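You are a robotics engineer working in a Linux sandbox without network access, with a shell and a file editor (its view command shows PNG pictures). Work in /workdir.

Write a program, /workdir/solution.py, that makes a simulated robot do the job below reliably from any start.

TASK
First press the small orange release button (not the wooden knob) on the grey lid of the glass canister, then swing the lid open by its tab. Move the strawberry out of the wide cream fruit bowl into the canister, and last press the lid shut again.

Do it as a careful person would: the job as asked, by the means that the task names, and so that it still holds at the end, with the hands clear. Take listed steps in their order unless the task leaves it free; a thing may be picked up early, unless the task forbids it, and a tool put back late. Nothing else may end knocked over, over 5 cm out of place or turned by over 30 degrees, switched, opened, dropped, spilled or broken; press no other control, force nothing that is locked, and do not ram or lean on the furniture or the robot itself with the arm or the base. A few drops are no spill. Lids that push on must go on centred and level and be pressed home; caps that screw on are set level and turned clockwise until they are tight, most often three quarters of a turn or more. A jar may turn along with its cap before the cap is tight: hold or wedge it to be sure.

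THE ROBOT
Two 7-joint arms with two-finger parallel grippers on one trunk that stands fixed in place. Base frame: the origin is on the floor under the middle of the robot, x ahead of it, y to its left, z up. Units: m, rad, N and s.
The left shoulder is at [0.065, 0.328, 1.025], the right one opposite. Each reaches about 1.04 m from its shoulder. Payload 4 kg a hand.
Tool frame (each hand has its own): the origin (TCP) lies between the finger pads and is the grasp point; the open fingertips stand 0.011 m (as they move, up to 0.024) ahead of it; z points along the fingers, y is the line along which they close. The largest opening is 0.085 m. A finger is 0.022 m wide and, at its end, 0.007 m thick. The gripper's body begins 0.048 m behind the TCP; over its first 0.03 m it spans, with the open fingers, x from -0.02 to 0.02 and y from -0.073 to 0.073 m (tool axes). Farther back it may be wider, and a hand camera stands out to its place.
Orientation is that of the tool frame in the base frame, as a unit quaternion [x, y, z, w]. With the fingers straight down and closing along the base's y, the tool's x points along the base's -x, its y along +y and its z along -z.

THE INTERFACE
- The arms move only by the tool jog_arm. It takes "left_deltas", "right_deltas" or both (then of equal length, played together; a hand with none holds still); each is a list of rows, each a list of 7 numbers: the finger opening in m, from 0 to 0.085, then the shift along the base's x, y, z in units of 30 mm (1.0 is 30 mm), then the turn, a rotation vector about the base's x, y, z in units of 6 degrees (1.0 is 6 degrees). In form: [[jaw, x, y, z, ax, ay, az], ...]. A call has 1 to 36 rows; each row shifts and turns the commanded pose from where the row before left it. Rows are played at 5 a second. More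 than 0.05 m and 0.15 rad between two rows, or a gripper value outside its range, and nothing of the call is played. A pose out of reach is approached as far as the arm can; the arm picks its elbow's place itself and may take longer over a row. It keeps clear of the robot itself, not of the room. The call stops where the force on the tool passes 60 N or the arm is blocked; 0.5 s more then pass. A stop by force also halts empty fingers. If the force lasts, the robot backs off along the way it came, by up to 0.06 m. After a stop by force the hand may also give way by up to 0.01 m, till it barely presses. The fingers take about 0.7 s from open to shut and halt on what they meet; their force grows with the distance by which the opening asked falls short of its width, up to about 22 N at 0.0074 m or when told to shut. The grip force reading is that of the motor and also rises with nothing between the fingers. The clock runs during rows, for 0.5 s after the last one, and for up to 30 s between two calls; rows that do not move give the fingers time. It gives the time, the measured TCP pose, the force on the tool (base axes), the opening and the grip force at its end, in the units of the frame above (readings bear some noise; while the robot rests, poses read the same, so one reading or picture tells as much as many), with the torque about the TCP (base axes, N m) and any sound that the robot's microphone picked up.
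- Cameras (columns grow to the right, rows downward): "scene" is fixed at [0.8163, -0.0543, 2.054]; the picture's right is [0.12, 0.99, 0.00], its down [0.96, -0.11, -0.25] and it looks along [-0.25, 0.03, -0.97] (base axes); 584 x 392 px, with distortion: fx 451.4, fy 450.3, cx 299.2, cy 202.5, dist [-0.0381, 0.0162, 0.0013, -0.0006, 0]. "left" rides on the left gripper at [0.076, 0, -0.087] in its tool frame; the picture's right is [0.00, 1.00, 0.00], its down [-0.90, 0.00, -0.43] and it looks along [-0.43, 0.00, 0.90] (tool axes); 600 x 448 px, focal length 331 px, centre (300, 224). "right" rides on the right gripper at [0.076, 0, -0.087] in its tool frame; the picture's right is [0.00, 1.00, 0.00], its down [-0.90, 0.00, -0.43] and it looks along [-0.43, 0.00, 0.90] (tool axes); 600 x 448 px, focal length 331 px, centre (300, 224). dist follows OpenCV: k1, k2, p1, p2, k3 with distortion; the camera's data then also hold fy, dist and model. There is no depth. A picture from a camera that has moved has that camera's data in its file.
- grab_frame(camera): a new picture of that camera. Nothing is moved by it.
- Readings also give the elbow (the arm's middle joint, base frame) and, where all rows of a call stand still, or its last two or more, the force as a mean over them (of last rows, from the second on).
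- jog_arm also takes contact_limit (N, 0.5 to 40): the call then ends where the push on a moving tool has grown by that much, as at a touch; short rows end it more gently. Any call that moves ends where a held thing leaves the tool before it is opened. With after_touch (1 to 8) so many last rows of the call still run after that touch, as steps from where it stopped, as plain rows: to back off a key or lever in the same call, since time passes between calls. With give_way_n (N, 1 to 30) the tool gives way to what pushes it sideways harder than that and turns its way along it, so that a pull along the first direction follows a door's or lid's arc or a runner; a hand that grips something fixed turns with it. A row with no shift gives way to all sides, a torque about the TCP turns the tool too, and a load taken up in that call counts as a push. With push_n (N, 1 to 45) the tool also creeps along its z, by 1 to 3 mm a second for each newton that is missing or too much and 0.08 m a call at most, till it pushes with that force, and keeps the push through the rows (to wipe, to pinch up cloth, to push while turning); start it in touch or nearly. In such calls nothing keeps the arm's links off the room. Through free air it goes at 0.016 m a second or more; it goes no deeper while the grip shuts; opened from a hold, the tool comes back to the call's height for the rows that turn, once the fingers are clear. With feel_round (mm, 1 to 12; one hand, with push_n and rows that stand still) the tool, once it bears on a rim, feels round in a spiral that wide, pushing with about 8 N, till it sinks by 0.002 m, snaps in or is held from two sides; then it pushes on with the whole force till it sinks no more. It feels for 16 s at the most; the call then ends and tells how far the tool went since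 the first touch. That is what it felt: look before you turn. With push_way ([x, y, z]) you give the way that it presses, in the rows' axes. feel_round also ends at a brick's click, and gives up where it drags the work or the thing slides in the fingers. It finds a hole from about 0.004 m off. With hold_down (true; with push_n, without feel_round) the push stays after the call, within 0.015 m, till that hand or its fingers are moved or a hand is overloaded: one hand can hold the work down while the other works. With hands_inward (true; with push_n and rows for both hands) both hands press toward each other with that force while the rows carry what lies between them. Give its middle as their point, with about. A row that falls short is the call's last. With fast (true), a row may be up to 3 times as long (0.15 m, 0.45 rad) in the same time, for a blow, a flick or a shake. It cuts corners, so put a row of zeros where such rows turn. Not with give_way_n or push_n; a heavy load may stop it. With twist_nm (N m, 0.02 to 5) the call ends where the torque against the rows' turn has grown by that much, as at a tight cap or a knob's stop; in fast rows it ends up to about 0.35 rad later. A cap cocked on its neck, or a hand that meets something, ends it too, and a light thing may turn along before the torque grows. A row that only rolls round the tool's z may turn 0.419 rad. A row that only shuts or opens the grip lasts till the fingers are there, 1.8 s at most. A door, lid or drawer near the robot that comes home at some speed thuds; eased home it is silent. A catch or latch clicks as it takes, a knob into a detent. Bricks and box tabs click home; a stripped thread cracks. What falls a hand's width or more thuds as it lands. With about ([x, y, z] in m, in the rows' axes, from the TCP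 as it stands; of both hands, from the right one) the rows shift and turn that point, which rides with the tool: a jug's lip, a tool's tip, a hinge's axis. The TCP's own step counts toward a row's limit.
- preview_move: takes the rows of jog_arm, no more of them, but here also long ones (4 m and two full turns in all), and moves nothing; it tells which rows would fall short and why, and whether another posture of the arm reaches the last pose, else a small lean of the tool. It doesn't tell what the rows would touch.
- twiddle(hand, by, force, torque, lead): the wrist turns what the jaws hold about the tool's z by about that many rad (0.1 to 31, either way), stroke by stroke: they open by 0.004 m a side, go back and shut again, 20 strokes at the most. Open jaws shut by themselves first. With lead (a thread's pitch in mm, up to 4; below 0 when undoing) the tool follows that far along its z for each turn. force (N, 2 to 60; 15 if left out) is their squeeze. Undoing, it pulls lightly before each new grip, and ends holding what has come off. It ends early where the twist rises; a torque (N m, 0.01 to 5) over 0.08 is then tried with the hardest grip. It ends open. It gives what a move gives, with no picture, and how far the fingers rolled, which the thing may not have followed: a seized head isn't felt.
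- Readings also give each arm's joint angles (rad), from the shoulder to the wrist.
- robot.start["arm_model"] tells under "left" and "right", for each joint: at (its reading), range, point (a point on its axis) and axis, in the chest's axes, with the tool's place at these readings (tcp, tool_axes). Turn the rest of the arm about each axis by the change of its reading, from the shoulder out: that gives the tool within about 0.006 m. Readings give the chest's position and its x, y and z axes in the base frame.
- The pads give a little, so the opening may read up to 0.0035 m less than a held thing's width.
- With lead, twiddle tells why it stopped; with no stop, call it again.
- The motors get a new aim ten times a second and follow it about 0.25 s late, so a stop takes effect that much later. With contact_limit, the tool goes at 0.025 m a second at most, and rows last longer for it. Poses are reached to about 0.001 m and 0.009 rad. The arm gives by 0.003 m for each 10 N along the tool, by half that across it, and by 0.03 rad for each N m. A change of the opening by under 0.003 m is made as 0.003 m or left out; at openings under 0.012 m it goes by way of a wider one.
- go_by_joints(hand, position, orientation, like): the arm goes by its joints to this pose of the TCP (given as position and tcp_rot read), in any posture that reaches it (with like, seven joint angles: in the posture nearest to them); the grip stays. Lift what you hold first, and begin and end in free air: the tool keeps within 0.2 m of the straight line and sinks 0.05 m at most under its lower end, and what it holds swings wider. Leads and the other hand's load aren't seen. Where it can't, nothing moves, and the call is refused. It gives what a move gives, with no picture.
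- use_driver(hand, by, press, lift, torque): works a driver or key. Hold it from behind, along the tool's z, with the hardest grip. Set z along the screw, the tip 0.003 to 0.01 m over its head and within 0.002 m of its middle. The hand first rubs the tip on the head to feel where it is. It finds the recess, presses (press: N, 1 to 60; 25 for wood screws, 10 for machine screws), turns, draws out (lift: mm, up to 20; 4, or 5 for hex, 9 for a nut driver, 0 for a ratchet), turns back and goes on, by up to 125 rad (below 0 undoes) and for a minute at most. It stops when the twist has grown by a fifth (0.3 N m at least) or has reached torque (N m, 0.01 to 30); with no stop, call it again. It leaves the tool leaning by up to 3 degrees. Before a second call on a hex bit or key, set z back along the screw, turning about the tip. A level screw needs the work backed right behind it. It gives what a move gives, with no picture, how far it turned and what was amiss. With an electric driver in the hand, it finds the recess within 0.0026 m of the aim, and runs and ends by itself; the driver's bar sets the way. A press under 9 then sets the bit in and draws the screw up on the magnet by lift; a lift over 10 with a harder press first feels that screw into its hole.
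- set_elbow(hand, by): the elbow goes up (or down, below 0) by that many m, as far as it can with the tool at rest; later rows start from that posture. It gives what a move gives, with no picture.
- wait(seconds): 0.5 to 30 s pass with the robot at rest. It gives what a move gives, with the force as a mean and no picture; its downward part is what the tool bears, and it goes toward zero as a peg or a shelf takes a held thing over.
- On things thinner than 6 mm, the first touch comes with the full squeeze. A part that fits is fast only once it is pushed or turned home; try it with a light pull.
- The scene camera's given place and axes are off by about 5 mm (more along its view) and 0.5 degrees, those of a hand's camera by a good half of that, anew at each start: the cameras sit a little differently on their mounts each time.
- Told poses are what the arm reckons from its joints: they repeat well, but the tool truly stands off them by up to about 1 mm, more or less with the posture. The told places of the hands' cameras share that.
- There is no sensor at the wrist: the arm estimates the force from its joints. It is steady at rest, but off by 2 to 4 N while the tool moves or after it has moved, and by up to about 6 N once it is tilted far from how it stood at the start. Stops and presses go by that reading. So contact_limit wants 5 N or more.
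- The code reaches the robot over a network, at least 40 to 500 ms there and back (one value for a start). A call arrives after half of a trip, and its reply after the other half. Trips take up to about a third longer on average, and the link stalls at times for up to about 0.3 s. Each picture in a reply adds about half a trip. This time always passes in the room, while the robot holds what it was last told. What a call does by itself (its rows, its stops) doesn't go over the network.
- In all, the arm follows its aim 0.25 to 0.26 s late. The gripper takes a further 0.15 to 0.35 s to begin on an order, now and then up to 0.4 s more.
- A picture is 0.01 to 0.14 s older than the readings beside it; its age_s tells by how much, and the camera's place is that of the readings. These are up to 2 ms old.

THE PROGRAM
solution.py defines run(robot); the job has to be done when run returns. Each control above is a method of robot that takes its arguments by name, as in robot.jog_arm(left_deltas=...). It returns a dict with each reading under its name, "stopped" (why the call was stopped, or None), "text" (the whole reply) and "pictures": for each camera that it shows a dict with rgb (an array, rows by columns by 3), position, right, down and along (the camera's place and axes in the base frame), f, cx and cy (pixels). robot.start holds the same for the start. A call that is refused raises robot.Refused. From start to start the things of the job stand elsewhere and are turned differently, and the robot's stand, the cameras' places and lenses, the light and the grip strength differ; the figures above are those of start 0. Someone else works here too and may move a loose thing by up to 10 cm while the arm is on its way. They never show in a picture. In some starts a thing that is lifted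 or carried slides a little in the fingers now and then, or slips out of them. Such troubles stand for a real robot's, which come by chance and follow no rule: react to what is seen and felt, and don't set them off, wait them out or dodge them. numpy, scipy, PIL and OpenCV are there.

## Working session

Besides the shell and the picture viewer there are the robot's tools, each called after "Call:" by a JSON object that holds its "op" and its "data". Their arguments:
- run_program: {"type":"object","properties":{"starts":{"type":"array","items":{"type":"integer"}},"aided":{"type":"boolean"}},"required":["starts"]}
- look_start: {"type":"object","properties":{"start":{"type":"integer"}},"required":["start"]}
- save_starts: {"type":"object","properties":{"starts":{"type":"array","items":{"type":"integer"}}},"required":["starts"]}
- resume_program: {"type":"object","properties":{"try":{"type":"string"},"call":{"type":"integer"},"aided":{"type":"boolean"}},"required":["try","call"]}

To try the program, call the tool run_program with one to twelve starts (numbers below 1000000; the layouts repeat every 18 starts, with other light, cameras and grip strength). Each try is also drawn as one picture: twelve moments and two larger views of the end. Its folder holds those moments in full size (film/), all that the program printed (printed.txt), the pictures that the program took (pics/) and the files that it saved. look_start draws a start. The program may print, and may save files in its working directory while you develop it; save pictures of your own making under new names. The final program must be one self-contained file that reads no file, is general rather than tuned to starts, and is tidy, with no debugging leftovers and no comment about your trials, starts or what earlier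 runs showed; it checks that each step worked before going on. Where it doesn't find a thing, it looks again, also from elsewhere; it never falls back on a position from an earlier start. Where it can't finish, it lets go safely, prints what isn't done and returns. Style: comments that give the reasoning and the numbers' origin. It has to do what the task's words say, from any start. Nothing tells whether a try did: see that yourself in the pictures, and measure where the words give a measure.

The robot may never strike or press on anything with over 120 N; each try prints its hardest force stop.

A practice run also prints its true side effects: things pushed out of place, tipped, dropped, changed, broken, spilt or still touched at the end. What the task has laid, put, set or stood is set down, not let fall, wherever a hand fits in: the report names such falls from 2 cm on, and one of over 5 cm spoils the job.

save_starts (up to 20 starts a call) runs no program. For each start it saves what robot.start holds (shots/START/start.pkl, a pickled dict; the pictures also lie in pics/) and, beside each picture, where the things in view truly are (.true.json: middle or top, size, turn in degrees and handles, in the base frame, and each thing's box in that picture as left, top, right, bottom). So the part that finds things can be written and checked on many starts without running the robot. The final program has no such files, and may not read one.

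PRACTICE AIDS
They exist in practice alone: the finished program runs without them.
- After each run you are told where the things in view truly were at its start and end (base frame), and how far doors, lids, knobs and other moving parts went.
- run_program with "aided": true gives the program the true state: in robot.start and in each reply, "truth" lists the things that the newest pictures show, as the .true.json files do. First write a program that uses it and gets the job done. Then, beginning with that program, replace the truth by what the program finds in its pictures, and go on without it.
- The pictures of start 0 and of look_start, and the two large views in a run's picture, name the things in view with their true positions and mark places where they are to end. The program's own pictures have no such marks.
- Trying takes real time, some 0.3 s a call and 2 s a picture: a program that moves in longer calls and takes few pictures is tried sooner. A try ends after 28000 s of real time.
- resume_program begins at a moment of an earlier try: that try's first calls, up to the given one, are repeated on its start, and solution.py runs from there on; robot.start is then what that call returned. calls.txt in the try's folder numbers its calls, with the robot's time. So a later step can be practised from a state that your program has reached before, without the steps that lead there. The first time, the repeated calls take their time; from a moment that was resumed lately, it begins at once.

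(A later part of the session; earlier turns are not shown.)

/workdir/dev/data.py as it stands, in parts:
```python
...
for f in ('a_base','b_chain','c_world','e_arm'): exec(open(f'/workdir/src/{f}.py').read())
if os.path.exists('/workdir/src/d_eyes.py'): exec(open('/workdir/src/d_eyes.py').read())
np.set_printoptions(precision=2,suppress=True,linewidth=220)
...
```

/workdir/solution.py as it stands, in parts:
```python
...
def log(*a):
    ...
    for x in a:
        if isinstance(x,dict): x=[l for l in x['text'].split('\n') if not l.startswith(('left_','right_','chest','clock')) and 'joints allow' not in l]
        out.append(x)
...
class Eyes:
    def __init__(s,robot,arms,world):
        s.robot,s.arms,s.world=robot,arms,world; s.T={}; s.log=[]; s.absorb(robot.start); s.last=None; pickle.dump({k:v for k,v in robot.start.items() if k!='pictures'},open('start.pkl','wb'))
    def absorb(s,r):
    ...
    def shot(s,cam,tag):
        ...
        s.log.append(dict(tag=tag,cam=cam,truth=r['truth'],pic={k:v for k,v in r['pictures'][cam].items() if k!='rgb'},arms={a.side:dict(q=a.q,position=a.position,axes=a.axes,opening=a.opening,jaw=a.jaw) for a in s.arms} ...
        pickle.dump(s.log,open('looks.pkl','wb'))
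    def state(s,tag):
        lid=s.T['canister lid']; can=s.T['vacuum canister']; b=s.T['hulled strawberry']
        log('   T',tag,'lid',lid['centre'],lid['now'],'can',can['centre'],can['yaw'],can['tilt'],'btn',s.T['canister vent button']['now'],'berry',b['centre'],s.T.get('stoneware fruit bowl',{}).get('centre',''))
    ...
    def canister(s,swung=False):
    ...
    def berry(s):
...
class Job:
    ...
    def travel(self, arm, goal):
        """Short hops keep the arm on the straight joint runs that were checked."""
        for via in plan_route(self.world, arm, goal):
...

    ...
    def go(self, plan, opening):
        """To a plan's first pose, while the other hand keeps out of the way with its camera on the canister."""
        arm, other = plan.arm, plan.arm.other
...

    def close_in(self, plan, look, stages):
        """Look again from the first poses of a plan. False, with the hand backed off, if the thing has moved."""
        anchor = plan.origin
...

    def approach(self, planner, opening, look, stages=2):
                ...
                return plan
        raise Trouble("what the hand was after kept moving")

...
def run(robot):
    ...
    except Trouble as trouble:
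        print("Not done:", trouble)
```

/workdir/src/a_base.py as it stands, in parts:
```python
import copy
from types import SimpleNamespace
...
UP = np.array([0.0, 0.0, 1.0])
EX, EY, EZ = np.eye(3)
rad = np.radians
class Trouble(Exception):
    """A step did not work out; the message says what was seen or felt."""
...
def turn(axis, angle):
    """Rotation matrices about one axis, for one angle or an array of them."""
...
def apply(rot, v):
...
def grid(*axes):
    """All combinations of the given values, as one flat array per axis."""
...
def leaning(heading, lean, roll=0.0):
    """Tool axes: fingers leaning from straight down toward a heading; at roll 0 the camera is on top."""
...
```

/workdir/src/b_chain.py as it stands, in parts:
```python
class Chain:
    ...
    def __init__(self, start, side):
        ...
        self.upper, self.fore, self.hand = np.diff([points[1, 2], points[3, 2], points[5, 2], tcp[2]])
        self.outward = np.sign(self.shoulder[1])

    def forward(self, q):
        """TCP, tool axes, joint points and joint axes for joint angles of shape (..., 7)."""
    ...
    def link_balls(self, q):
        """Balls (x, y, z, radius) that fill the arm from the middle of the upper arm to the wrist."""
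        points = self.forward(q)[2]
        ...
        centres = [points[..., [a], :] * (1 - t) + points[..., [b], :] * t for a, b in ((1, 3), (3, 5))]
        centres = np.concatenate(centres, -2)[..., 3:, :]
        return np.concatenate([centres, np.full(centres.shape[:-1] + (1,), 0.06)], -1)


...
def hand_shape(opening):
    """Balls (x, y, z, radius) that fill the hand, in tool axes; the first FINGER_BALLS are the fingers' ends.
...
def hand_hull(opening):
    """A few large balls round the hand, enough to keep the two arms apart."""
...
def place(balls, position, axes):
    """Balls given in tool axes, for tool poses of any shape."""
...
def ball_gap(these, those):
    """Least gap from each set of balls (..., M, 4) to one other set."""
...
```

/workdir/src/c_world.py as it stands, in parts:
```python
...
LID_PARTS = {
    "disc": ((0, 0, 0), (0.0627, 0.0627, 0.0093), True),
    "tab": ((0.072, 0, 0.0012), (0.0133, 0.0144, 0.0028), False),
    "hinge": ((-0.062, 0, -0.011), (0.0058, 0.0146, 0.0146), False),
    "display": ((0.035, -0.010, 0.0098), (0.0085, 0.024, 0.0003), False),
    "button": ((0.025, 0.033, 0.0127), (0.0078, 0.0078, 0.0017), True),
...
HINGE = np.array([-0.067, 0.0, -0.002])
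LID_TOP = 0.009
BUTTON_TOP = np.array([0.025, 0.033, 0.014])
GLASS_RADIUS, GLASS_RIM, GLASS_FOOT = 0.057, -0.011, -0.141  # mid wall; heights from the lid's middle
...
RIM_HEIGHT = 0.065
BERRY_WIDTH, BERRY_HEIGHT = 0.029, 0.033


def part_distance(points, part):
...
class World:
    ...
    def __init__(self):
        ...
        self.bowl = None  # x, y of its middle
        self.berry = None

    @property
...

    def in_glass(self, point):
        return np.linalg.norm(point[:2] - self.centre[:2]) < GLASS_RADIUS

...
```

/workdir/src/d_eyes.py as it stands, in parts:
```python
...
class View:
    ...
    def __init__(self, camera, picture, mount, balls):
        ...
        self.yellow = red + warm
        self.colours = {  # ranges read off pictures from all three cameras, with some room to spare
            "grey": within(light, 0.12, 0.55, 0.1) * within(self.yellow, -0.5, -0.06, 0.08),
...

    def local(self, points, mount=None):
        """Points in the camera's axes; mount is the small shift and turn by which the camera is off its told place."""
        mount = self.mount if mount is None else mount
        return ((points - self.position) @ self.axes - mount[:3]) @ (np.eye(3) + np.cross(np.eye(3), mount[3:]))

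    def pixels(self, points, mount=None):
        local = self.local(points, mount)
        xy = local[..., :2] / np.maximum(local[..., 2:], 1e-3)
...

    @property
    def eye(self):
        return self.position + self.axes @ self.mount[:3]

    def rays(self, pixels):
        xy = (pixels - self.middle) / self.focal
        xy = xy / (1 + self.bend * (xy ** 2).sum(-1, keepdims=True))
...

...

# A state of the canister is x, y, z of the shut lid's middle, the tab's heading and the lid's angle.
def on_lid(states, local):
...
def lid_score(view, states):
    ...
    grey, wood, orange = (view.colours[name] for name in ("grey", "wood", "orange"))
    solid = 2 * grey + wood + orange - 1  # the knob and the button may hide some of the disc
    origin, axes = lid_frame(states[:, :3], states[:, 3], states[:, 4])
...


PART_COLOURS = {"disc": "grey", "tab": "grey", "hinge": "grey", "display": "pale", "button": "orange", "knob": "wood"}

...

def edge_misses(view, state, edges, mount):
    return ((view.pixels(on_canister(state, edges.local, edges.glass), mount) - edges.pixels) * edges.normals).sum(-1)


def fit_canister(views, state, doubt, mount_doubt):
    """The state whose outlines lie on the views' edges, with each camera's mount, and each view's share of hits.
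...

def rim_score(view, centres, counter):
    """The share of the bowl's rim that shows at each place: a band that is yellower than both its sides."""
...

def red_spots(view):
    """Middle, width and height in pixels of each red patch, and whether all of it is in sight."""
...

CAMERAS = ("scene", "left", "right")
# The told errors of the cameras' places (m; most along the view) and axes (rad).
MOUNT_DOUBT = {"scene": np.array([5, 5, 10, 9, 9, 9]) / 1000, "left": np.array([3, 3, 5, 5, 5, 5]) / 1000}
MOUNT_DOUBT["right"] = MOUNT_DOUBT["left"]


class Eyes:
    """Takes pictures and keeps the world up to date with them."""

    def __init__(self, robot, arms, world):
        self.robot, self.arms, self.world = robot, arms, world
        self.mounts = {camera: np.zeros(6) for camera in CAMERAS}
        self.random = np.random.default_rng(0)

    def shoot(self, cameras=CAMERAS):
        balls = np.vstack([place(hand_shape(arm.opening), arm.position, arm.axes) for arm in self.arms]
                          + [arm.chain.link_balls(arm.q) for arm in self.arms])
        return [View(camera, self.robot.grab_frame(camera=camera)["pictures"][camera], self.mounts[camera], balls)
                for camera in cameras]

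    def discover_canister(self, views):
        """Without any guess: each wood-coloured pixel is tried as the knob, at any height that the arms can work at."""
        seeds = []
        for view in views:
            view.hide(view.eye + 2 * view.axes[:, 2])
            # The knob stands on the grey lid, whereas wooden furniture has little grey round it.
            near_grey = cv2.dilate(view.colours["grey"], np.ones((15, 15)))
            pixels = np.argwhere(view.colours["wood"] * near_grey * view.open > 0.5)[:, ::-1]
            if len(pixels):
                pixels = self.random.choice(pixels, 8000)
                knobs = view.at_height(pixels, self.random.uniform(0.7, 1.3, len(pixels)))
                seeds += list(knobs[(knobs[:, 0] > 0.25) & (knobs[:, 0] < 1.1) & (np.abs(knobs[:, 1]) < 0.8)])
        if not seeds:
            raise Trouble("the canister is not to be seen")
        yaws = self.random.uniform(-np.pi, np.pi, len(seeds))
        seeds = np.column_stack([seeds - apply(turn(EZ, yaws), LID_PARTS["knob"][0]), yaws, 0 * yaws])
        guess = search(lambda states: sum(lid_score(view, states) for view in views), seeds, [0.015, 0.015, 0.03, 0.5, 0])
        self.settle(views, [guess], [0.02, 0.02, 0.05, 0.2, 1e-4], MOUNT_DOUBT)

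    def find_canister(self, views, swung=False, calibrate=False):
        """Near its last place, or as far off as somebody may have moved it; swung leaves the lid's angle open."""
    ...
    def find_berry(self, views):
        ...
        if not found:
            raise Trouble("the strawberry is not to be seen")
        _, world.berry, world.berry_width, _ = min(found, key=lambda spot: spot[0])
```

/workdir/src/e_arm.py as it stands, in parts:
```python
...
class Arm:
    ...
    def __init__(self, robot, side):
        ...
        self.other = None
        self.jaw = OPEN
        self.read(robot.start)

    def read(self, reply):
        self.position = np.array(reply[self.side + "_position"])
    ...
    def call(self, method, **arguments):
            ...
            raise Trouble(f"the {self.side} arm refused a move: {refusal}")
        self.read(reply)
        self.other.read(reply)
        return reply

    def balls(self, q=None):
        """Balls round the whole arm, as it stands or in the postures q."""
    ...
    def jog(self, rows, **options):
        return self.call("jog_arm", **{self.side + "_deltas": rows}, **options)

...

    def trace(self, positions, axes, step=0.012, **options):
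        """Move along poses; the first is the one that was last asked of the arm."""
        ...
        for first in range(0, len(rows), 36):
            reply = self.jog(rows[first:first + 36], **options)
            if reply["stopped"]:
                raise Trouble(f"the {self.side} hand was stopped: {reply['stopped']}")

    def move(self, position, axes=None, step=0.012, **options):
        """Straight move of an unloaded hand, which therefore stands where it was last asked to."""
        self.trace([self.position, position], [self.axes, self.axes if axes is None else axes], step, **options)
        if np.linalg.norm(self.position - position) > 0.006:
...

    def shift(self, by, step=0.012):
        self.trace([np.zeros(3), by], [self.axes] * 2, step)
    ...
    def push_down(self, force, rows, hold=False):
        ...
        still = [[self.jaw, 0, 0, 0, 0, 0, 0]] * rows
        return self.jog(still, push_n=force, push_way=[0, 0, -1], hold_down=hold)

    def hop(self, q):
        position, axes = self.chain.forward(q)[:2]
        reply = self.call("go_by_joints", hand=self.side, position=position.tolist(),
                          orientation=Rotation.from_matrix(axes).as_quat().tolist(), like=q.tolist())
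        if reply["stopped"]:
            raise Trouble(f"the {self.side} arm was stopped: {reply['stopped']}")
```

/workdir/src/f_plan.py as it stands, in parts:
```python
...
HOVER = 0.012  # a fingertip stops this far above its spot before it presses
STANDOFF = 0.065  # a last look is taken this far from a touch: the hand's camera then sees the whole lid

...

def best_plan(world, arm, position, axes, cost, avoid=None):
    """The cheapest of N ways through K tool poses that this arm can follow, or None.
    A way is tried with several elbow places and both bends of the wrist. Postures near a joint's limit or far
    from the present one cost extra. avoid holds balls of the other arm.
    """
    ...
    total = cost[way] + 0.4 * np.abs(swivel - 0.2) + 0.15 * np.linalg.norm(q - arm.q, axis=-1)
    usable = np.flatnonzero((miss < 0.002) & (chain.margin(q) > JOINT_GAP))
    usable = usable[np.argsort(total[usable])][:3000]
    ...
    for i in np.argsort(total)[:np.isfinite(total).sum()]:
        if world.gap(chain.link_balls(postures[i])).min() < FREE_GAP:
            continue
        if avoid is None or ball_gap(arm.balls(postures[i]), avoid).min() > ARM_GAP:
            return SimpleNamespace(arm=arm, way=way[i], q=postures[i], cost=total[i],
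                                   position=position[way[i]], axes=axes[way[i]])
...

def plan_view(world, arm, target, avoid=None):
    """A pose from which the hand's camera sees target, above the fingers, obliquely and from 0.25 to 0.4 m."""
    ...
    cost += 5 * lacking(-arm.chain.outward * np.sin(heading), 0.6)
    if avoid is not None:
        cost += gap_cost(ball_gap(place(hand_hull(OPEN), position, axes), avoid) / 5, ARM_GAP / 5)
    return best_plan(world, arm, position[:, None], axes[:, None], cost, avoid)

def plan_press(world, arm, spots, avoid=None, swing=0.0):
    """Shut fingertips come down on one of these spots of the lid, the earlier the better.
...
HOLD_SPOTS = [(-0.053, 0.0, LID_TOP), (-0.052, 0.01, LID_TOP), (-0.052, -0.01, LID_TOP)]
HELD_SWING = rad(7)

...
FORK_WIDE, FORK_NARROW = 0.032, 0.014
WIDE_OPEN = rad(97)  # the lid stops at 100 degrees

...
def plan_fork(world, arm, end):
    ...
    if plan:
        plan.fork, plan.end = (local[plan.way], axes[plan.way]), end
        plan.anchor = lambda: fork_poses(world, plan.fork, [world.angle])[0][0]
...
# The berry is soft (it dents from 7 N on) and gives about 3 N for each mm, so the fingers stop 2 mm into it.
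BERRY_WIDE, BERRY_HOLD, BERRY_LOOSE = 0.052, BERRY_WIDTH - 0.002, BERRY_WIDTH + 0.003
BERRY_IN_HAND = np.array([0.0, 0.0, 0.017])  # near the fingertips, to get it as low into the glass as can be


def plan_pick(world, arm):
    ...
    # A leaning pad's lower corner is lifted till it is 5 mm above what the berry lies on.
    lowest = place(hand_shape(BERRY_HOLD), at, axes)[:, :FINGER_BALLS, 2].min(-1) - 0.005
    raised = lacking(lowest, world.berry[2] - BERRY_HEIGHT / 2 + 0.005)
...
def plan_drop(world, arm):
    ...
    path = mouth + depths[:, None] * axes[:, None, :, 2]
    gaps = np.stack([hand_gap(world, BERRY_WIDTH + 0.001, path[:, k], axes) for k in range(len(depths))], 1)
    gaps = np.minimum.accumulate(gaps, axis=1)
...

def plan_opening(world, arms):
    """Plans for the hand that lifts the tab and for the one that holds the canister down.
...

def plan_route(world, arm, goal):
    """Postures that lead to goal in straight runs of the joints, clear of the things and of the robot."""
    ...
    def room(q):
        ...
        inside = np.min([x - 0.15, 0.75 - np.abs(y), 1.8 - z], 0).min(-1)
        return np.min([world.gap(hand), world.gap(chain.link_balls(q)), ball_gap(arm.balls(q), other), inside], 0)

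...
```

```bash
cd /workdir && cp -r src /tmp/src_old && python3 - <<'E'
# ---- eyes
s=open('src/d_eyes.py').read()
a=s.index('CAMERAS = (')
s=s[:a]+'''CAMERAS = ("scene", "left", "right")
# How far the cameras may be off their told places (m, most along the view) and axes (rad), by the robot's data.
MOUNT_DOUBT = {"scene": np.array([5, 5, 10, 9, 9, 9]) / 1000, "left": np.array([3, 3, 5, 5, 5, 5]) / 1000}
MOUNT_DOUBT["right"] = MOUNT_DOUBT["left"]


class Eyes:
    """Takes pictures and keeps the world up to date with them."""

    def __init__(self, robot, arms, world):
        self.robot, self.arms, self.world = robot, arms, world
        self.mounts = {camera: np.zeros(6) for camera in CAMERAS}
        self.random = np.random.default_rng(0)

    def shoot(self, cameras=CAMERAS):
        balls = np.vstack([place(hand_shape(arm.opening), arm.position, arm.axes) for arm in self.arms]
                          + [arm.chain.link_balls(arm.q) for arm in self.arms])
        return [View(camera, self.robot.grab_frame(camera=camera)["pictures"][camera], self.mounts[camera], balls)
                for camera in cameras]

    def discover_canister(self, views):
        """Without any guess: wood-coloured pixels are tried as the knob, anywhere that the arms can work at."""
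        knobs = []
        for view in views:
            view.hide(view.eye + 2 * view.axes[:, 2])
            # The knob stands on the grey lid, whereas wooden furniture has little grey round it.
            near_grey = cv2.dilate(view.colours["grey"], np.ones((15, 15)))
            pixels = np.argwhere(view.colours["wood"] * near_grey * view.open > 0.5)[:, ::-1]
            if len(pixels):
                points = view.at_height(self.random.choice(pixels, 8000), self.random.uniform(0.7, 1.3, 8000))
                knobs += list(points[(points[:, 0] > 0.25) & (points[:, 0] < 1.1) & (np.abs(points[:, 1]) < 0.8)])
        if not knobs:
            raise Trouble("the canister is not to be seen")
        yaws = self.random.uniform(-np.pi, np.pi, len(knobs))
        seeds = np.column_stack([knobs - apply(turn(EZ, yaws), LID_PARTS["knob"][0]), yaws, 0 * yaws])
        guess = search_lid(views, seeds, [0.015, 0.015, 0.03, 0.5, 0])
        self.world.state = best_fit(views, [guess], [0.02, 0.02, 0.05, 0.2, FIXED], 1.0).state

    def calibrate(self, views):
        """Views of the shut canister from many sides agree only if the cameras' true mounts are used."""
        guess = search_lid(views, *self.seeds(views, [0.06, 0.06, 0.03, 0.4, 0]))
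        fit = best_fit(views, [guess], [0.02, 0.02, 0.05, 0.2, FIXED], 1.0)
        log('calibrate', fit.hits.tolist(), fit.points.tolist(), {k: (1000 * v).round(1) for k, v in fit.mounts.items()})
        if (fit.hits < 0.5 * fit.points - 15).any():
            raise Trouble("the views of the canister disagree")
        self.world.state = fit.state
        for camera, mount in fit.mounts.items():
            self.mounts[camera] += mount

    def seeds(self, views, spread):
        """States round the canister's last one, as far off as somebody may have moved it."""
        for view in views:
            view.hide(self.world.centre)
        changes = self.random.normal(size=(6000, 5)) * self.random.random((6000, 1)) ** 0.5
        return self.world.state + changes * spread, np.array(spread) / 4

    def find_canister(self, views):
        seeds, spread = self.seeds(views, [0.06, 0.06, 0, 0.4, 0.15])
        seeds[::3, 4] = self.random.uniform(0, LID_STOP, len(seeds[::3]))  # the lid may have fallen or swung on
        guesses = [self.world.state, search_lid(views, seeds, spread)]
        fit = best_fit(views, guesses, [0.01, 0.01, FIXED, 0.05, 0.05], 0.1)
        log('fit', fit.hits.tolist(), fit.points.tolist())
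        self.world.state = fit.state

    def find_bowl(self, views):
        """Round the berry at first, later round its last place, which it keeps while too little of it shows."""
        world = self.world
        last = world.berry[:2] if world.bowl is None else world.bowl
        for view in views:
            view.hide(np.append(last, world.counter))

        def score(centres):
            return sum(rim_score(view, centres, world.counter) for view in views)

        found = search(score, last + np.transpose(grid(*[np.arange(-0.15, 0.151, 0.005)] * 2)), 0.003)
        new, old = score(np.array([found, last]))
        log('bowl score', round(new, 2), round(old, 2))
        if new > 0.25:
            world.bowl = found
        elif world.bowl is None:
            raise Trouble("the bowl is not to be seen")

    def find_berry(self, views):
        """The red patch that has the berry's size where it would lie; a near and whole one is trusted most."""
        world, found = self.world, []
        for view in views:
            view.hide(world.centre if world.berry is None else world.berry)
            for middle, size, whole in red_patches(view):
                point = view.at_height(middle, world.counter + BERRY_HEIGHT / 2)
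                point = view.at_height(middle, world.floor(point) + BERRY_HEIGHT / 2)
                depth = view.local(point)[2]
                size = size * depth / view.focal
                if 0.015 < size.min() and size.max() < 0.05 and np.linalg.norm(point - world.centre) < 0.8:
                    found.append((depth + (not whole), point, size[0]))
        log('berries', [(round(d, 2), p.round(4), round(1000 * w, 1)) for d, p, w in found])
        if not found:
            raise Trouble("the strawberry is not to be seen")
        _, world.berry, world.berry_width = min(found, key=lambda patch: patch[0])

    def berry_in_hand(self, arm):
        """Whether the hand's camera shows the berry between the fingertips, as large as it would be there."""
        view, = self.shoot([arm.side])
        spot = arm.position + arm.axes @ BERRY_IN_HAND
        scale = view.local(spot)[2] / view.focal[0]
        log('in hand', [((middle - view.pixels(spot)) * scale * 1000, size * scale * 1000) for middle, size, _ in red_patches(view) if size.max() > 10], arm.opening, arm.squeeze)
        return any(size.max() * scale > 0.023 and np.linalg.norm(middle - view.pixels(spot)) * scale < 0.02
                   for middle, size, _ in red_patches(view))

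    def look_at_canister(self):
        views = self.shoot()
        self.find_canister(views)
        self.find_bowl(views)
        self.report('canister')

    def look_at_berry(self):
        views = self.shoot()
        self.find_bowl(views)
        self.find_berry(views)
        self.report('berry')
'''
s=s.replace('def red_spots','def red_patches')
s=s.replace('''PART_COLOURS = {''','''def search_lid(views, seeds, spread):
    return search(lambda states: sum(lid_score(view, states) for view in views), seeds, spread)


PART_COLOURS = {''')
a=s.index('def fit_canister'); b=s.index('def rim_score')
s=s[:a]+'''FIXED = 1e-5  # the doubt about a value that is known


def fit_canister(views, state, doubt, mount_doubt):
    """The state whose outlines lie on the views' edges, and how many outline points hit an edge in each view.

    The state may differ from the given one by about doubt, and each camera's mount by the share mount_doubt of
    its told error. Besides, each picture may be off by 0.7 mm, as the arms' reckoning is.
    """
    scale = np.concatenate([doubt] + [mount_doubt * MOUNT_DOUBT[name] for name in CAMERAS] + [[7e-4] * 3 * len(views)])

    def unpack(x):
        own, shared, single = np.split(x * scale, [5, 5 + 6 * len(CAMERAS)])
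        shared = dict(zip(CAMERAS, shared.reshape(-1, 6)))
        moved = [copy.copy(view) for view in views]
        for view, shift in zip(moved, single.reshape(-1, 3)):
            view.mount = view.mount + shared[view.camera] + np.append(shift, [0, 0, 0])
        return state + own, shared, moved

    def misses(x, edges):
        now, _, moved = unpack(x)
        return [((view.pixels(on_canister(now, found.local, found.glass)) - found.pixels) * found.normals).sum(-1)
                for view, found in zip(moved, edges)]

    def errors(x, edges, soft):
        miss, weight = np.concatenate(misses(x, edges)), np.concatenate([found.weight for found in edges])
        # Far misses are other edges and count ever less. Neighbours err alike, so a pixel counts as half a sigma.
        return np.concatenate([0.5 * weight * np.sign(miss) * soft * np.sqrt(np.log1p((miss / soft) ** 2)), x])

    x = np.zeros(len(scale))
    for reach in (14, 7, 3, 2):
        now, _, moved = unpack(x)
        edges = [find_edges(view, now, reach) for view in moved]
        x = optimize.least_squares(errors, x, args=(edges, reach / 3), max_nfev=8).x
    hits = [((np.abs(miss) < 1) & (found.weight > 0.5))[~found.glass] for miss, found in zip(misses(x, edges), edges)]
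    now, mounts, _ = unpack(x)
    return SimpleNamespace(state=now, mounts=mounts, hits=np.array([hit.sum() for hit in hits]),
                           points=np.array([len(hit) for hit in hits]))


def best_fit(views, guesses, doubt, mount_doubt):
    """A true fit has half to nearly all of its points on edges, a chance one hardly a quarter."""
    fit = max((fit_canister(views, guess, doubt, mount_doubt) for guess in guesses), key=lambda fit: fit.hits.sum())
    if fit.hits.sum() < max(40, 0.4 * fit.points.sum()):
        log('LOST', fit.hits, fit.points)
        raise Trouble("the canister is not to be seen")
    return fit


'''+s[b:]
a=s.index('def edge_misses'); b=s.index('FIXED = 1e-5')
s=s[:a]+s[b:]
s=s.replace('def local(self, points, mount=None):','def local(self, points):').replace('''        mount = self.mount if mount is None else mount
        return ((points - self.position) @ self.axes - mount[:3]) @ (np.eye(3) + np.cross(np.eye(3), mount[3:]))''','''        return ((points - self.position) @ self.axes - self.mount[:3]) @ (np.eye(3) + np.cross(np.eye(3), self.mount[3:]))''')
s=s.replace('def pixels(self, points, mount=None):','def pixels(self, points):').replace('self.local(points, mount)','self.local(points)')
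open('src/d_eyes.py','w').write(s)

# ---- world
s=open('src/c_world.py').read()
s=s.replace('LID_TOP = 0.009\n','LID_TOP, LID_STOP = 0.009, rad(100)\n')
s=s.replace('''BERRY_WIDTH, BERRY_HEIGHT = 0.029, 0.033
''','''BERRY_WIDTH, BERRY_HEIGHT = 0.029, 0.033
BERRY_IN_HAND = np.array([0.0, 0.0, 0.017])  # near the fingertips, to get it as low into the glass as can be
''')
s=s.replace('''        self.berry = None
''','''        self.berry, self.berry_width = None, BERRY_WIDTH
''')
s=s.replace('''    def in_glass(''','''    @property
    def middle(self):
        """Where to look so as to see both the glass's mouth and the lid."""
        return (self.centre + self.lid()[0]) / 2 + 0.02 * UP

    def in_glass(''')
open('src/c_world.py','w').write(s)

# ---- chain
s=open('src/b_chain.py').read()
s=s.replace('''        self.outward = np.sign(self.shoulder[1])
''','''        self.outward = np.sign(self.shoulder[1])
        self.column = np.array([[*(self.shoulder - drop * UP), 0.06] for drop in (0, 0.07, 0.14, 0.21)])
''')
s=s.replace('''        """Balls (x, y, z, radius) that fill the arm from the middle of the upper arm to the wrist."""''','''        """Balls (x, y, z, radius) that fill the arm from the shoulder's column to the wrist."""''')
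s=s.replace("np.concatenate(centres, -2)[..., 3:, :]","np.concatenate(centres, -2)[..., 1:, :]")
open('src/b_chain.py','w').write(s)

# ---- arm
s=open('src/e_arm.py').read()
s=s.replace('''        self.jaw = OPEN
        self.read''','''        self.jaw = OPEN
        self.clicks = 0
        self.goal, self.shunned = None, []  # the posture last headed for, and those that led to trouble
        self.read''')
s=s.replace('''        self.other.read(reply)
''','''        self.other.read(reply)
        self.clicks += any("heard" in line and "click" in line for line in reply["text"].splitlines())
        log_reply(self.side, method, reply)
''')
s=s.replace('''        return self.jog(still, push_n=force, push_way=[0, 0, -1], hold_down=hold)''','''        self.jog(still, push_n=force, push_way=[0, 0, -1], hold_down=hold)''')
s=s.replace('''        self.read(reply)
        self.other.read(reply)''','''        self.read(reply)
        self.other.read(reply)''')
s=s.replace('''        return reply

    def balls''','''        if reply["stopped"]:
            raise Trouble(f"the {self.side} arm was stopped: {reply['stopped']}")

    def balls''')
s=s.replace('''        return self.call("jog_arm"''','''        self.call("jog_arm"''')
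s=s.replace('''            reply = self.jog(rows[first:first + 36], **options)
            if reply["stopped"]:
                raise Trouble(f"the {self.side} hand was stopped: {reply['stopped']}")
''','''            self.jog(rows[first:first + 36])
''')
s=s.replace("step=0.012, **options):","step=0.012):").replace("step, **options)","step)")
a=s.index('        reply = self.call("go_by_joints"')
s=s[:a]+'''        self.call("go_by_joints", hand=self.side, position=position.tolist(),
                  orientation=Rotation.from_matrix(axes).as_quat().tolist(), like=q.tolist())
'''
open('src/e_arm.py','w').write(s)

# ---- plan
s=open('src/f_plan.py').read()
s=s.replace('''def best_plan(world, arm, position, axes, cost, avoid=None):''','''def best_plan(world, arm, position, axes, cost, avoid=NOTHING):''')
s=s.replace('''STANDOFF = 0.065 ''','''NOTHING = np.zeros((0, 4))
STANDOFF = 0.065 ''')
s=s.replace('''    from the present one cost extra. avoid holds balls of the other arm.''','''    from the present one cost extra, and so do those that led to trouble before. avoid holds balls of the other arm.''')
s=s.replace('''    usable = np.flatnonzero((miss''','''    for shunned in arm.shunned:
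        total += 3 * lacking(np.linalg.norm(q - shunned, axis=-1), 1.0)
    usable = np.flatnonzero((miss''')
s=s.replace('''        if world.gap(chain.link_balls(postures[i])).min() < FREE_GAP:
            continue
        if avoid is None or ball_gap(arm.balls(postures[i]), avoid).min() > ARM_GAP:
''','''        if world.gap(chain.link_balls(postures[i])).min() > FREE_GAP and self_gap(arm, postures[i], avoid).min() > ARM_GAP:
''')
s=s.replace('''def best_plan(''','''def self_gap(arm, q, avoid):
    """Least gap from the arm in these postures to the shoulders' columns and to the balls in avoid."""
    balls = arm.balls(q)
    return np.minimum(ball_gap(balls, np.vstack([avoid, arm.other.chain.column])),
                      ball_gap(balls[..., :len(hand_hull(OPEN)), :], arm.chain.column))


def best_plan(''')
a=s.index('def plan_view'); b=s.index('def plan_press')
s=s[:a]+'''def plan_view(world, arm, target, avoid, best_roll=0.0, best_back=0.18):
    """A pose from which the hand's camera sees target, above the fingers, obliquely and from 0.25 to 0.4 m."""
    heading, lean, roll, back = grid(rad(np.arange(-180, 180, 15)), rad([25, 40, 55, 70]),
                                     rad([-60, -30, 0, 30, 60]), (0.18, 0.23, 0.3))
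    axes = leaning(heading, lean, roll)
    position = target - back[:, None] * axes[..., 2]
    cost = gap_cost(hand_gap(world, OPEN, position, axes), 0.05) + 2 * np.abs(lean - rad(48))
    cost += (0.5 + 2 * abs(best_roll)) * np.abs(roll - best_roll) + 8 * np.abs(back - best_back)
    # Each arm keeps to its own side, so that the two views differ and the arms leave each other room.
    cost += 5 * lacking(-arm.chain.outward * np.sin(heading), 0.6)
    cost += gap_cost(ball_gap(place(hand_hull(OPEN), position, axes), avoid) / 5, ARM_GAP / 5)
    return best_plan(world, arm, position[:, None], axes[:, None], cost, avoid)


'''+s[b:]
s=s.replace("def plan_press(world, arm, spots, avoid=None, swing=0.0):","def plan_press(world, arm, spots, avoid=NOTHING, swing=0.0):").replace("    if avoid is not None:\n        cost += gap_cost(ball_gap(place(hand_hull(SHUT)","    if len(avoid):\n        cost += gap_cost(ball_gap(place(hand_hull(SHUT)")
s=s.replace("HELD_SWING = rad(7)","HELD_SWING = rad(8)")
s=s.replace("WIDE_OPEN = rad(97)  # the lid stops at 100 degrees","WIDE_OPEN = LID_STOP - rad(3)")
s=s.replace("plan.fork, plan.end = (local[plan.way], axes[plan.way]), end","plan.fork = local[plan.way], axes[plan.way]")
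s=s.replace('''BERRY_WIDE, BERRY_HOLD, BERRY_LOOSE = 0.052, BERRY_WIDTH - 0.002, BERRY_WIDTH + 0.003
BERRY_IN_HAND = np.array([0.0, 0.0, 0.017])  # near the fingertips, to get it as low into the glass as can be
''','''BERRY_WIDE, BERRY_SQUEEZE = 0.052, 0.002
''').replace("hand_shape(BERRY_HOLD)","hand_shape(BERRY_WIDTH)")
s=s.replace("hand_gap(world, BERRY_WIDTH + 0.001, path","hand_gap(world, max(arm.jaw + 0.003, BERRY_WIDTH + 0.001) if arm.holding else BERRY_WIDTH, path") if 0 else s
a=s.index('def plan_opening'); b=s.index('def plan_route')
s=s[:a]+'''def plan_unlatch(world, arms):
    """Plans for the hand that lifts the tab off its catch and for the one that holds the canister down."""
    pairs = []
    for arm in arms:
        fork = plan_fork(world, arm, HELD_SWING)
        busy = fork and arm.balls(fork.q[[0, 1, -2]]).reshape(-1, 4)
        hold = fork and plan_press(world, arm.other, HOLD_SPOTS, busy, HELD_SWING)
        if hold:
            # Crossed arms are stretched far and give much, which lets the canister tip.
            crossed = arm.chain.outward * (hold.position[0, 1] - fork.position[0, 1]) > 0
            pairs.append(SimpleNamespace(fork=fork, hold=hold, cost=fork.cost + hold.cost + 2.5 * crossed))
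    return cheapest(pairs, "the tab while the other holds the canister")


'''+s[b:]
s=s.replace("ball_gap(arm.balls(q), other), inside]","self_gap(arm, q, other), inside]")
open('src/f_plan.py','w').write(s)
E
cat > src/g_job.py <<'E'
SAME_PLACE = 0.015  # a plan is shifted along with its thing up to this far, and made anew beyond
SHUT_SPOTS = [(0.048, 0.0, LID_TOP), (0.042, -0.02, LID_TOP)]  # over the catch, yet inside the glass's foot
ON_CATCH = rad(2.6)  # an unlatched lid rests on its catch at this angle; pictures tell angles to about half a degree
OPEN_ENOUGH = rad(88)  # from here on the lid stays up by itself
TRIES = 5


class Job:
    def __init__(self, robot):
        self.world = World()
        self.arms = Arm(robot, "left"), Arm(robot, "right")
        self.arms[0].other, self.arms[1].other = self.arms[::-1]
        self.eyes = Eyes(robot, self.arms, self.world)
        self.carrier = None  # the arm that has the berry

    # ---- getting about

    def travel(self, arm, goal):
        """Short hops keep the arm on the straight joint runs that were checked."""
        arm.goal = goal
        for via in plan_route(self.world, arm, goal):
            hops = int(np.abs(via - arm.q).max() / 0.6) + 1
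            for q in np.linspace(arm.q, via, hops + 1)[1:]:
                arm.hop(q)

    def watch(self, arm, avoid=NOTHING, **wishes):
        plan = plan_view(self.world, arm, self.world.middle, np.vstack([avoid, arm.other.balls()]), **wishes)
        self.travel(arm, cheapest([plan], "a view of the canister").q[0])
        if arm is not self.carrier:
            arm.grip(OPEN)

    def stand_back(self):
        """The nearer hand goes first, since it may be in the other's way."""
        for arm in sorted(self.arms, key=lambda arm: np.linalg.norm(arm.position - self.world.middle)):
            self.watch(arm)

    def go(self, plan, opening):
        """To a plan's first pose, while the other hand keeps out of the way with its camera on the canister."""
        arm, other = plan.arm, plan.arm.other
        busy = arm.balls(plan.q).reshape(-1, 4)
        x, y, z = (self.world.middle - other.position) @ other.axes
        if np.hypot(x, y) > 0.06 or z < 0.15 or ball_gap(other.balls(), busy) < ARM_GAP:
            self.watch(other, busy)
        self.travel(arm, plan.q[0])
        arm.grip(opening)

    def close_in(self, plan, look, stages):
        """Look again from the first poses of a plan. False, with the hand backed off, if the thing has moved."""
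        origin = anchor = plan.anchor()
        for stage in range(stages):
            if stage:
                plan.arm.move(plan.position[stage])
            try:
                look()
            except Trouble:
                plan.arm.move(plan.position[0])
                raise
            drift, anchor = plan.anchor() - anchor, plan.anchor()
            if np.linalg.norm(anchor - origin) > SAME_PLACE:
                log('MOVED', 1000 * (anchor - origin))
                plan.arm.move(plan.position[0])
                return False
            plan.position = plan.position + drift
        return True

    def approach(self, planner, opening, look, stages=2):
        for _ in range(TRIES):
            plan = planner()
            self.go(plan, opening)
            if self.close_in(plan, look, stages):
                return plan
        raise Trouble("what the hand was after kept moving")

    def either_arm(self, planner, what, *arguments):
        return lambda: cheapest([planner(self.world, arm, *arguments) for arm in self.arms], what)

    # ---- touching the lid

    @contextmanager
    def pressing(self, plan, force, hold=False):
        """Press on the spot that the fingertips hover over; whatever happens, they leave it afterwards."""
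        try:
            plan.arm.move(plan.position[-1] + 0.004 * UP, step=0.006)
            plan.arm.push_down(force, 15, hold)
            log('press', force, 'off', 1000 * (plan.arm.position - plan.position[-1]) @ self.world.lid()[1], 'F', plan.arm.force)
            yield
        finally:
            # The arm gives by about 1 mm a newton, so it rises by a fixed way before its place is read again.
            plan.arm.shift((0.008 + 0.001 * force) * UP)
            plan.arm.move(plan.position[0] + 0.015 * UP, step=0.02)

    def press_till_click(self, spots, what, force):
        plan = self.approach(self.either_arm(plan_press, what, spots), SHUT, self.eyes.look_at_canister)
        clicks = plan.arm.clicks
        with self.pressing(plan, force):
            clicked = plan.arm.clicks > clicks
        return clicked

    @contextmanager
    def forking(self, plan):
        """Take the tab between the fingers; whatever happens, they leave it afterwards."""
        def pose(back):
            position, axes = fork_poses(self.world, plan.fork, [self.world.angle])
            return position[0] - back * axes[0][:, 2], axes[0]

        try:
            plan.arm.move(*pose(0.045))
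            plan.arm.move(*pose(0.0), step=0.008)
            plan.arm.grip(FORK_NARROW)
            yield
        finally:
            plan.arm.grip(FORK_WIDE)
            plan.arm.move(*pose(STANDOFF))

    def swing(self, plan, end, step):
        angles = np.linspace(self.world.angle, end, int(abs(end - self.world.angle) / step) + 2)
        plan.arm.trace(*fork_poses(self.world, plan.fork, angles))
        self.world.angle = end

    def lift_tab(self, plan):
        """Raise the tab degree by degree till the catch lets go, which makes no sound.

        A tab that is well up under little load is free. Latched, it gets as high only by tipping the held canister,
        and that takes over 10 N.
        """
        arm = plan.arm
        start, height, at_rest = self.world.angle, arm.position[2], arm.force[2]
        for degrees in range(1, 17):
            self.swing(plan, start + rad(degrees), rad(2))
            rise = arm.position[2] - height - arm.opening / 2 + LID_PARTS["tab"][1][2]
            # Both readings are rough; the grip's motor shows 0.45 of what bears on one finger.
            load = (at_rest - arm.force[2] + arm.squeeze / 0.45) / 2
            log('lift', degrees, 'rise', round(1000 * rise, 1), 'load', round(load, 1), 'Fz', round(at_rest - arm.force[2], 1), 'sq', arm.squeeze, 'w', arm.opening, 'hold', arm.other.force)
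            if rise > 0.009 and load < 8.5:
                return
            if rise > 0.013 or load > 25:
                break
        self.swing(plan, start, rad(1))
        raise Trouble("the catch did not let go")

    def unlatch(self, force):
        """One hand holds the canister down while the other lifts the lid out of its catch and lays it on it."""
        for _ in range(TRIES):
            pair = plan_unlatch(self.world, self.arms)
            self.go(pair.fork, FORK_WIDE)
            pair.hold.arm.grip(SHUT)
            self.travel(pair.hold.arm, pair.hold.q[0])
            if self.close_in(pair.hold, self.eyes.look_at_canister, 2):
                break
        else:
            raise Trouble("the canister kept moving")
        with self.forking(pair.fork):
            with self.pressing(pair.hold, force, hold=True):
                self.lift_tab(pair.fork)
            self.swing(pair.fork, ON_CATCH, rad(1))
        self.eyes.look_at_canister()

    def swing_lid(self, end):
        plan = self.approach(self.either_arm(plan_fork, "the tab", end), FORK_WIDE, self.eyes.look_at_canister, 1)
        with self.forking(plan):
            self.swing(plan, max(end, rad(12)), rad(3))
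            if end < self.world.angle:
                self.swing(plan, end, rad(1))  # eased down on its catch
        self.eyes.look_at_canister()

    # ---- handling the berry

    def plan_carry(self):
        picks = []
        for arm in self.arms:
            pick = plan_pick(self.world, arm)
            drop = pick and plan_drop(self.world, arm)
            if drop:
                pick.cost += drop.cost / 3
                picks.append(pick)
        return cheapest(picks, "the strawberry")

    def check_hold(self):
        if not self.eyes.berry_in_hand(self.carrier):
            self.carrier = None
            raise Trouble("the strawberry is not between the fingers")

    def pick_berry(self):
        plan = self.pick = self.approach(self.plan_carry, BERRY_WIDE, self.eyes.look_at_berry)
        try:
            plan.arm.move(plan.position[-1], step=0.006)
            self.carrier = plan.arm
            # On its side the berry may be wider between the pads than upright.
            plan.arm.grip(np.clip(self.world.berry_width, BERRY_WIDTH, BERRY_HEIGHT) - BERRY_SQUEEZE)
            log('grip', plan.arm.jaw, plan.arm.opening, plan.arm.squeeze, plan.arm.force)
        finally:
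            plan.arm.move(plan.position[0], step=0.01)
        self.check_hold()

    def set_down(self, plan):
        """Along a plan to its end, let go of the berry there, and come back."""
        arm = plan.arm
        try:
            arm.move(plan.position[-1], step=0.005)
            log('in', arm.force, arm.opening, arm.squeeze)
            arm.grip(arm.jaw + BERRY_SQUEEZE + 0.003)
            self.carrier = None
        finally:
            arm.move(plan.position[0], step=0.01)

    # ---- the steps; tries counts the earlier attempts at a step

    def survey(self, tries):
        """The scene camera shows roughly where things are; then the hands look closely, each in three poses."""
        if tries and self.world.centre is None:
            for arm in self.arms:  # higher up and turned inward, the hands' cameras see more of the room
                arm.move(arm.position + 0.06 * UP, turn(EZ, -0.2 * arm.chain.outward) @ arm.axes)
        views = self.eyes.shoot()
        self.eyes.discover_canister(views)
        self.eyes.report('discover')
        for roll, back in ((rad(60), 0.3), (rad(-60), 0.18), (0.0, 0.18)):
            for arm in self.arms:
                self.watch(arm, best_roll=roll * arm.chain.outward, best_back=back)
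            views += self.eyes.shoot(CAMERAS if roll == 0 else CAMERAS[1:])
        self.eyes.calibrate(views)
        self.eyes.find_berry(views)
        self.eyes.find_bowl(views)
        self.eyes.report('survey')

    def press_button(self, tries):
        if not self.press_till_click([BUTTON_TOP], "the button", 16 + 6 * tries):
            raise Trouble("the button did not click")

    def open_lid(self, tries):
        if self.world.angle < ON_CATCH / 2:
            self.unlatch(min(38 + 7 * tries, 45))
            if self.world.angle < ON_CATCH / 2:
                raise Trouble("the lid is still latched")
        if self.world.angle < OPEN_ENOUGH:
            self.swing_lid(WIDE_OPEN)
            if self.world.angle < OPEN_ENOUGH:
                raise Trouble("the lid is not wide open")

    def move_berry(self, tries):
        if self.carrier and not self.eyes.berry_in_hand(self.carrier):
            self.carrier = None
        if not self.carrier:
            self.eyes.look_at_berry()
            if self.world.in_glass(self.world.berry):
                return
            self.open_lid(tries)
            self.pick_berry()
        arm = self.carrier
        self.eyes.look_at_canister()
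        plan = self.approach(lambda: cheapest([plan_drop(self.world, arm)], "the canister's mouth"), arm.jaw,
                             self.eyes.look_at_canister)
        self.check_hold()
        self.set_down(plan)
        self.eyes.look_at_berry()
        if not self.world.in_glass(self.world.berry):
            raise Trouble("the strawberry is not in the canister")

    def shut_lid(self, tries):
        self.eyes.look_at_canister()
        if self.world.angle > 2 * ON_CATCH:
            self.swing_lid(ON_CATCH)
            if self.world.angle > 2 * ON_CATCH:
                raise Trouble("the lid is not down")
        clicked = self.press_till_click(SHUT_SPOTS, "the lid", min(30 + 8 * tries, 45))
        self.eyes.look_at_canister()
        if self.world.angle > (ON_CATCH if clicked else ON_CATCH / 3):
            raise Trouble("the lid is not latched")

    def attempt(self, step):
        """After trouble both hands look anew from other places, and the step goes on from what they see."""
        for tries in range(TRIES):
            try:
                if tries and self.world.bowl is not None:
                    self.stand_back()
                    self.eyes.look_at_canister()
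                step(tries)
                return True
            except Trouble as trouble:
                print(f"Trouble: {trouble}.")
                log('TROUBLE', trouble)
                for arm in self.arms:
                    arm.shunned += [] if arm.goal is None else [arm.goal]
        return False

    def finish(self):
        """A berry that is still held goes back where it was taken; then the hands clear away."""
        try:
            if self.carrier:
                self.go(self.pick, self.carrier.jaw)
                self.set_down(self.pick)
            if self.world.centre is not None:
                self.stand_back()
        except Trouble as trouble:
            print(f"The hands stay where they are: {trouble}.")


def run(robot):
    job = Job(robot)
    steps = [(job.survey, "find the things"), (job.press_button, "press the release button"),
             (job.open_lid, "open the lid"), (job.move_berry, "put the strawberry into the canister"),
             (job.shut_lid, "press the lid shut")]
    while steps and job.attempt(steps[0][0]):
        log('DONE', steps[0][1])
        steps.pop(0)
    job.finish()
    print("Not done: " + ", ".join(name for _, name in steps) + "." if steps else "Done.")
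E
sed -i 's/^import copy/import copy\nfrom contextlib import contextmanager/' src/a_base.py
cat > dev/debug.py <<'E'
import pickle
np.set_printoptions(precision=3,suppress=True,linewidth=220)
def log(*a):
    with open('log.txt','a') as f: print(*a,file=f)
NCALL=[0]
def log_reply(side,method,reply):
    NCALL[0]+=1
    x=[l for l in reply['text'].split('\n') if l and not l.startswith(('left_','right_','chest','clock')) and 'joints allow' not in l]
    if x or reply['stopped']: log('   R',side,method,reply.get('clock'),reply['stopped'],x)
_shoot=Eyes.shoot; LOOKS=[]; TRUTH={}
def shoot(s,cameras=CAMERAS):
    rb=s.robot
    class P:
        def grab_frame(_,camera):
            r=rb.grab_frame(camera=camera)
            for t in r.get('truth',[]): TRUTH[t['name']]=t
            LOOKS.append(dict(tag='look',cam=camera,truth=r.get('truth',[]),mount=s.mounts[camera].copy(),state=None if s.world.centre is None else s.world.state,bowl=s.world.bowl,berry=s.world.berry,pic={k:v for k,v in r['pictures'][camera].items() if k!='rgb'},arms={a.side:dict(q=a.q,position=a.position,axes=a.axes,opening=a.opening,jaw=a.jaw) for a in s.arms}))
            return r
    s.robot=P()
    try: return _shoot(s,cameras)
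    finally:
        s.robot=rb; pickle.dump(LOOKS,open('looks.pkl','wb'))
        if len(LOOKS)<=3: pickle.dump({k:v for k,v in rb.start.items() if k!='pictures'},open('start.pkl','wb'))
Eyes.shoot=shoot
def report(s,tag):
    w=s.world; out=['  S',tag,len(LOOKS),w.centre.round(4),np.degrees([w.yaw,w.angle]).round(1),'bowl',w.bowl,'berry',w.berry]
    if TRUTH.get('canister lid'):
        lid=TRUTH['canister lid']; u=np.cross(UP,lid['axis']); yaw=np.arctan2(u[1],u[0]); c=np.array(lid['centre'])-lid_frame(np.zeros(3),yaw,rad(lid['now']))[0]
        out+=['ERR',(1000*(w.centre-c)).round(1),round(np.degrees((w.yaw-yaw+np.pi)%(2*np.pi)-np.pi),1),round(np.degrees(w.angle)-lid['now'],1)]
        if tag!='canister' and w.berry is not None: out+=['berry',(1000*(w.berry-TRUTH['hulled strawberry']['centre'])).round(1)]
    log(*out)
Eyes.report=report
E
cat > dev/build.sh <<'E'
#!/bin/bash
# dev: with logging; final: logging lines stripped
cd /workdir
python3 - "$1" <<'P'
import sys,re
R=lambda f:open(f).read().strip('\n')+'\n'
parts=['src/a_base.py','src/b_chain.py','src/c_world.py','src/d_eyes.py']+(['dev/debug.py'] if sys.argv[1]=='dev' else [])+['src/e_arm.py','src/f_plan.py','src/g_job.py']
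s='\n\n'.join(map(R,parts))
if sys.argv[1]!='dev': s=re.sub(r'^ *(log|log_reply|self\.report|self\.eyes\.report)\(.*\n','',s,flags=re.M)
open('solution.py','w').write(s)
P
python3 -m py_compile solution.py && wc -l solution.py
E
dev/build.sh dev; cat src/e_arm.py | sed -n 1,50p
```

```text
1324 solution.py
OPEN, SHUT = 0.085, 0.0


class Arm:
    """One arm: its latest readings and the calls that move it."""

    def __init__(self, robot, side):
        self.robot, self.side = robot, side
        self.chain = Chain(robot.start, side)
        self.other = None
        self.jaw = OPEN
        self.clicks = 0
        self.goal, self.shunned = None, []  # the posture last headed for, and those that led to trouble
        self.read(robot.start)

    def read(self, reply):
        self.position = np.array(reply[self.side + "_position"])
        self.axes = Rotation.from_quat(reply[self.side + "_tcp_rot"]).as_matrix()
        self.q = np.array(reply[self.side + "_joint angles"])
        self.force = np.array(reply[self.side + "_wrist_force"])
        self.opening = reply[self.side + "_gripper_width"]
        self.squeeze = reply[self.side + "_finger_force"]

    def call(self, method, **arguments):
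        try:
            reply = getattr(self.robot, method)(**arguments)
        except self.robot.Refused as refusal:
            raise Trouble(f"the {self.side} arm refused a move: {refusal}")
        self.read(reply)
        self.other.read(reply)
        self.clicks += any("heard" in line and "click" in line for line in reply["text"].splitlines())
        log_reply(self.side, method, reply)
        if reply["stopped"]:
            raise Trouble(f"the {self.side} arm was stopped: {reply['stopped']}")

    def balls(self, q=None):
        """Balls round the whole arm, as it stands or in the postures q."""
        q = self.q if q is None else q
        hand = place(hand_hull(self.jaw), *self.chain.forward(q)[:2])
        return np.concatenate([hand, self.chain.link_balls(q)], -2)

    def jog(self, rows, **options):
        self.call("jog_arm", **{self.side + "_deltas": rows}, **options)

    def rows(self, positions, axes, step):
        """Jog rows from the first pose through the others, at most step metres and 0.1 rad each."""
        rows = []
        for k in range(1, len(positions)):
            shift = positions[k] - positions[k - 1]
            twist = Rotation.from_matrix(axes[k] @ axes[k - 1].T).as_rotvec()
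```

Call:
{"op": "run_program", "data": {"starts": [215,213], "aided": true}}

```text
start 215: the program ran to its end; ended at 376 s after 186 calls; force stops 0; side effects: none; picture: runs/019_start215/film.png
truly, at the start (base frame, m): canister vent button middle [0.52, 0.16, 1.067], slid to -0.0 (shut 0.0, open 0.003); canister lid middle [0.558, 0.147, 1.055], turned to -0.0 degrees (shut 0.0, open 100.0); hulled strawberry middle [0.821, -0.098, 0.936], turned -135.0 degrees; vacuum canister middle [0.559, 0.146, 0.979], turned -163.0 degrees; canister pump middle [0.563, 0.131, 1.115], slid to -0.0 (shut 0.0, open 0.028)
truly, at the end (base frame, m): canister vent button middle [0.521, 0.161, 1.067], slid to -0.0 (shut 0.0, open 0.003); canister lid middle [0.56, 0.147, 1.055], turned to -0.0 degrees (shut 0.0, open 100.0); vacuum canister middle [0.56, 0.146, 0.979], turned -163.0 degrees; canister pump middle [0.564, 0.132, 1.115], slid to -0.0 (shut 0.0, open 0.028); stoneware fruit bowl middle [0.863, -0.141, 0.948], turned -135.0 degrees
truly, parts that move: canister vent button slides from 0 (shut) to 3 (open) mm: -0 at the start, -0 to 3 on the way, -0 at the end; canister lid turns from 0 (shut) to 100 (open) degrees: -0 at the start, -0 to 96.7 on the way, -0 at the end; canister pump slides from 0 (shut) to 28 (open) mm: -0 at the start, -0 to -0 on the way, -0 at the end
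Done.

start 213: the program ran to its end; ended at 299 s after 190 calls; force stops 0; side effects: none; picture: runs/019_start213/film.png
truly, at the start (base frame, m): canister vent button middle [0.605, -0.113, 1.067], slid to -0.0 (shut 0.0, open 0.003); canister lid middle [0.639, -0.092, 1.055], turned to -0.0 degrees (shut 0.0, open 100.0); hulled strawberry middle [0.934, 0.1, 0.936], turned -90.0 degrees; vacuum canister middle [0.64, -0.092, 0.979], turned -112.0 degrees; canister pump middle [0.654, -0.098, 1.115], slid to -0.0 (shut 0.0, open 0.028)
truly, at the end (base frame, m): canister vent button middle [0.605, -0.114, 1.067], slid to -0.0 (shut 0.0, open 0.003); canister lid middle [0.639, -0.092, 1.055], turned to -0.0 degrees (shut 0.0, open 100.0); hulled strawberry middle [0.641, -0.109, 0.934], turned -164.0 degrees; vacuum canister middle [0.64, -0.092, 0.979], turned -111.0 degrees; canister pump middle [0.654, -0.098, 1.115], slid to -0.0 (shut 0.0, open 0.028)
truly, parts that move: canister vent button slides from 0 (shut) to 3 (open) mm: -0 at the start, -0 to 3 on the way, -0 at the end; canister lid turns from 0 (shut) to 100 (open) degrees: -0 at the start, -0 to 96.1 on the way, -0 at the end; canister pump slides from 0 (shut) to 28 (open) mm: -0 at the start, -0 to -0 on the way, -0 at the end; island top drawer slides from 0 (shut) to 440 (open) mm: 0 at the start, 0 to 0 on the way, 0 at the end; island middle drawer slides from 0 (shut) to 440 (open) mm: 0 at the start, 0 to 0 on the way, 0 at the end
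Done.
```

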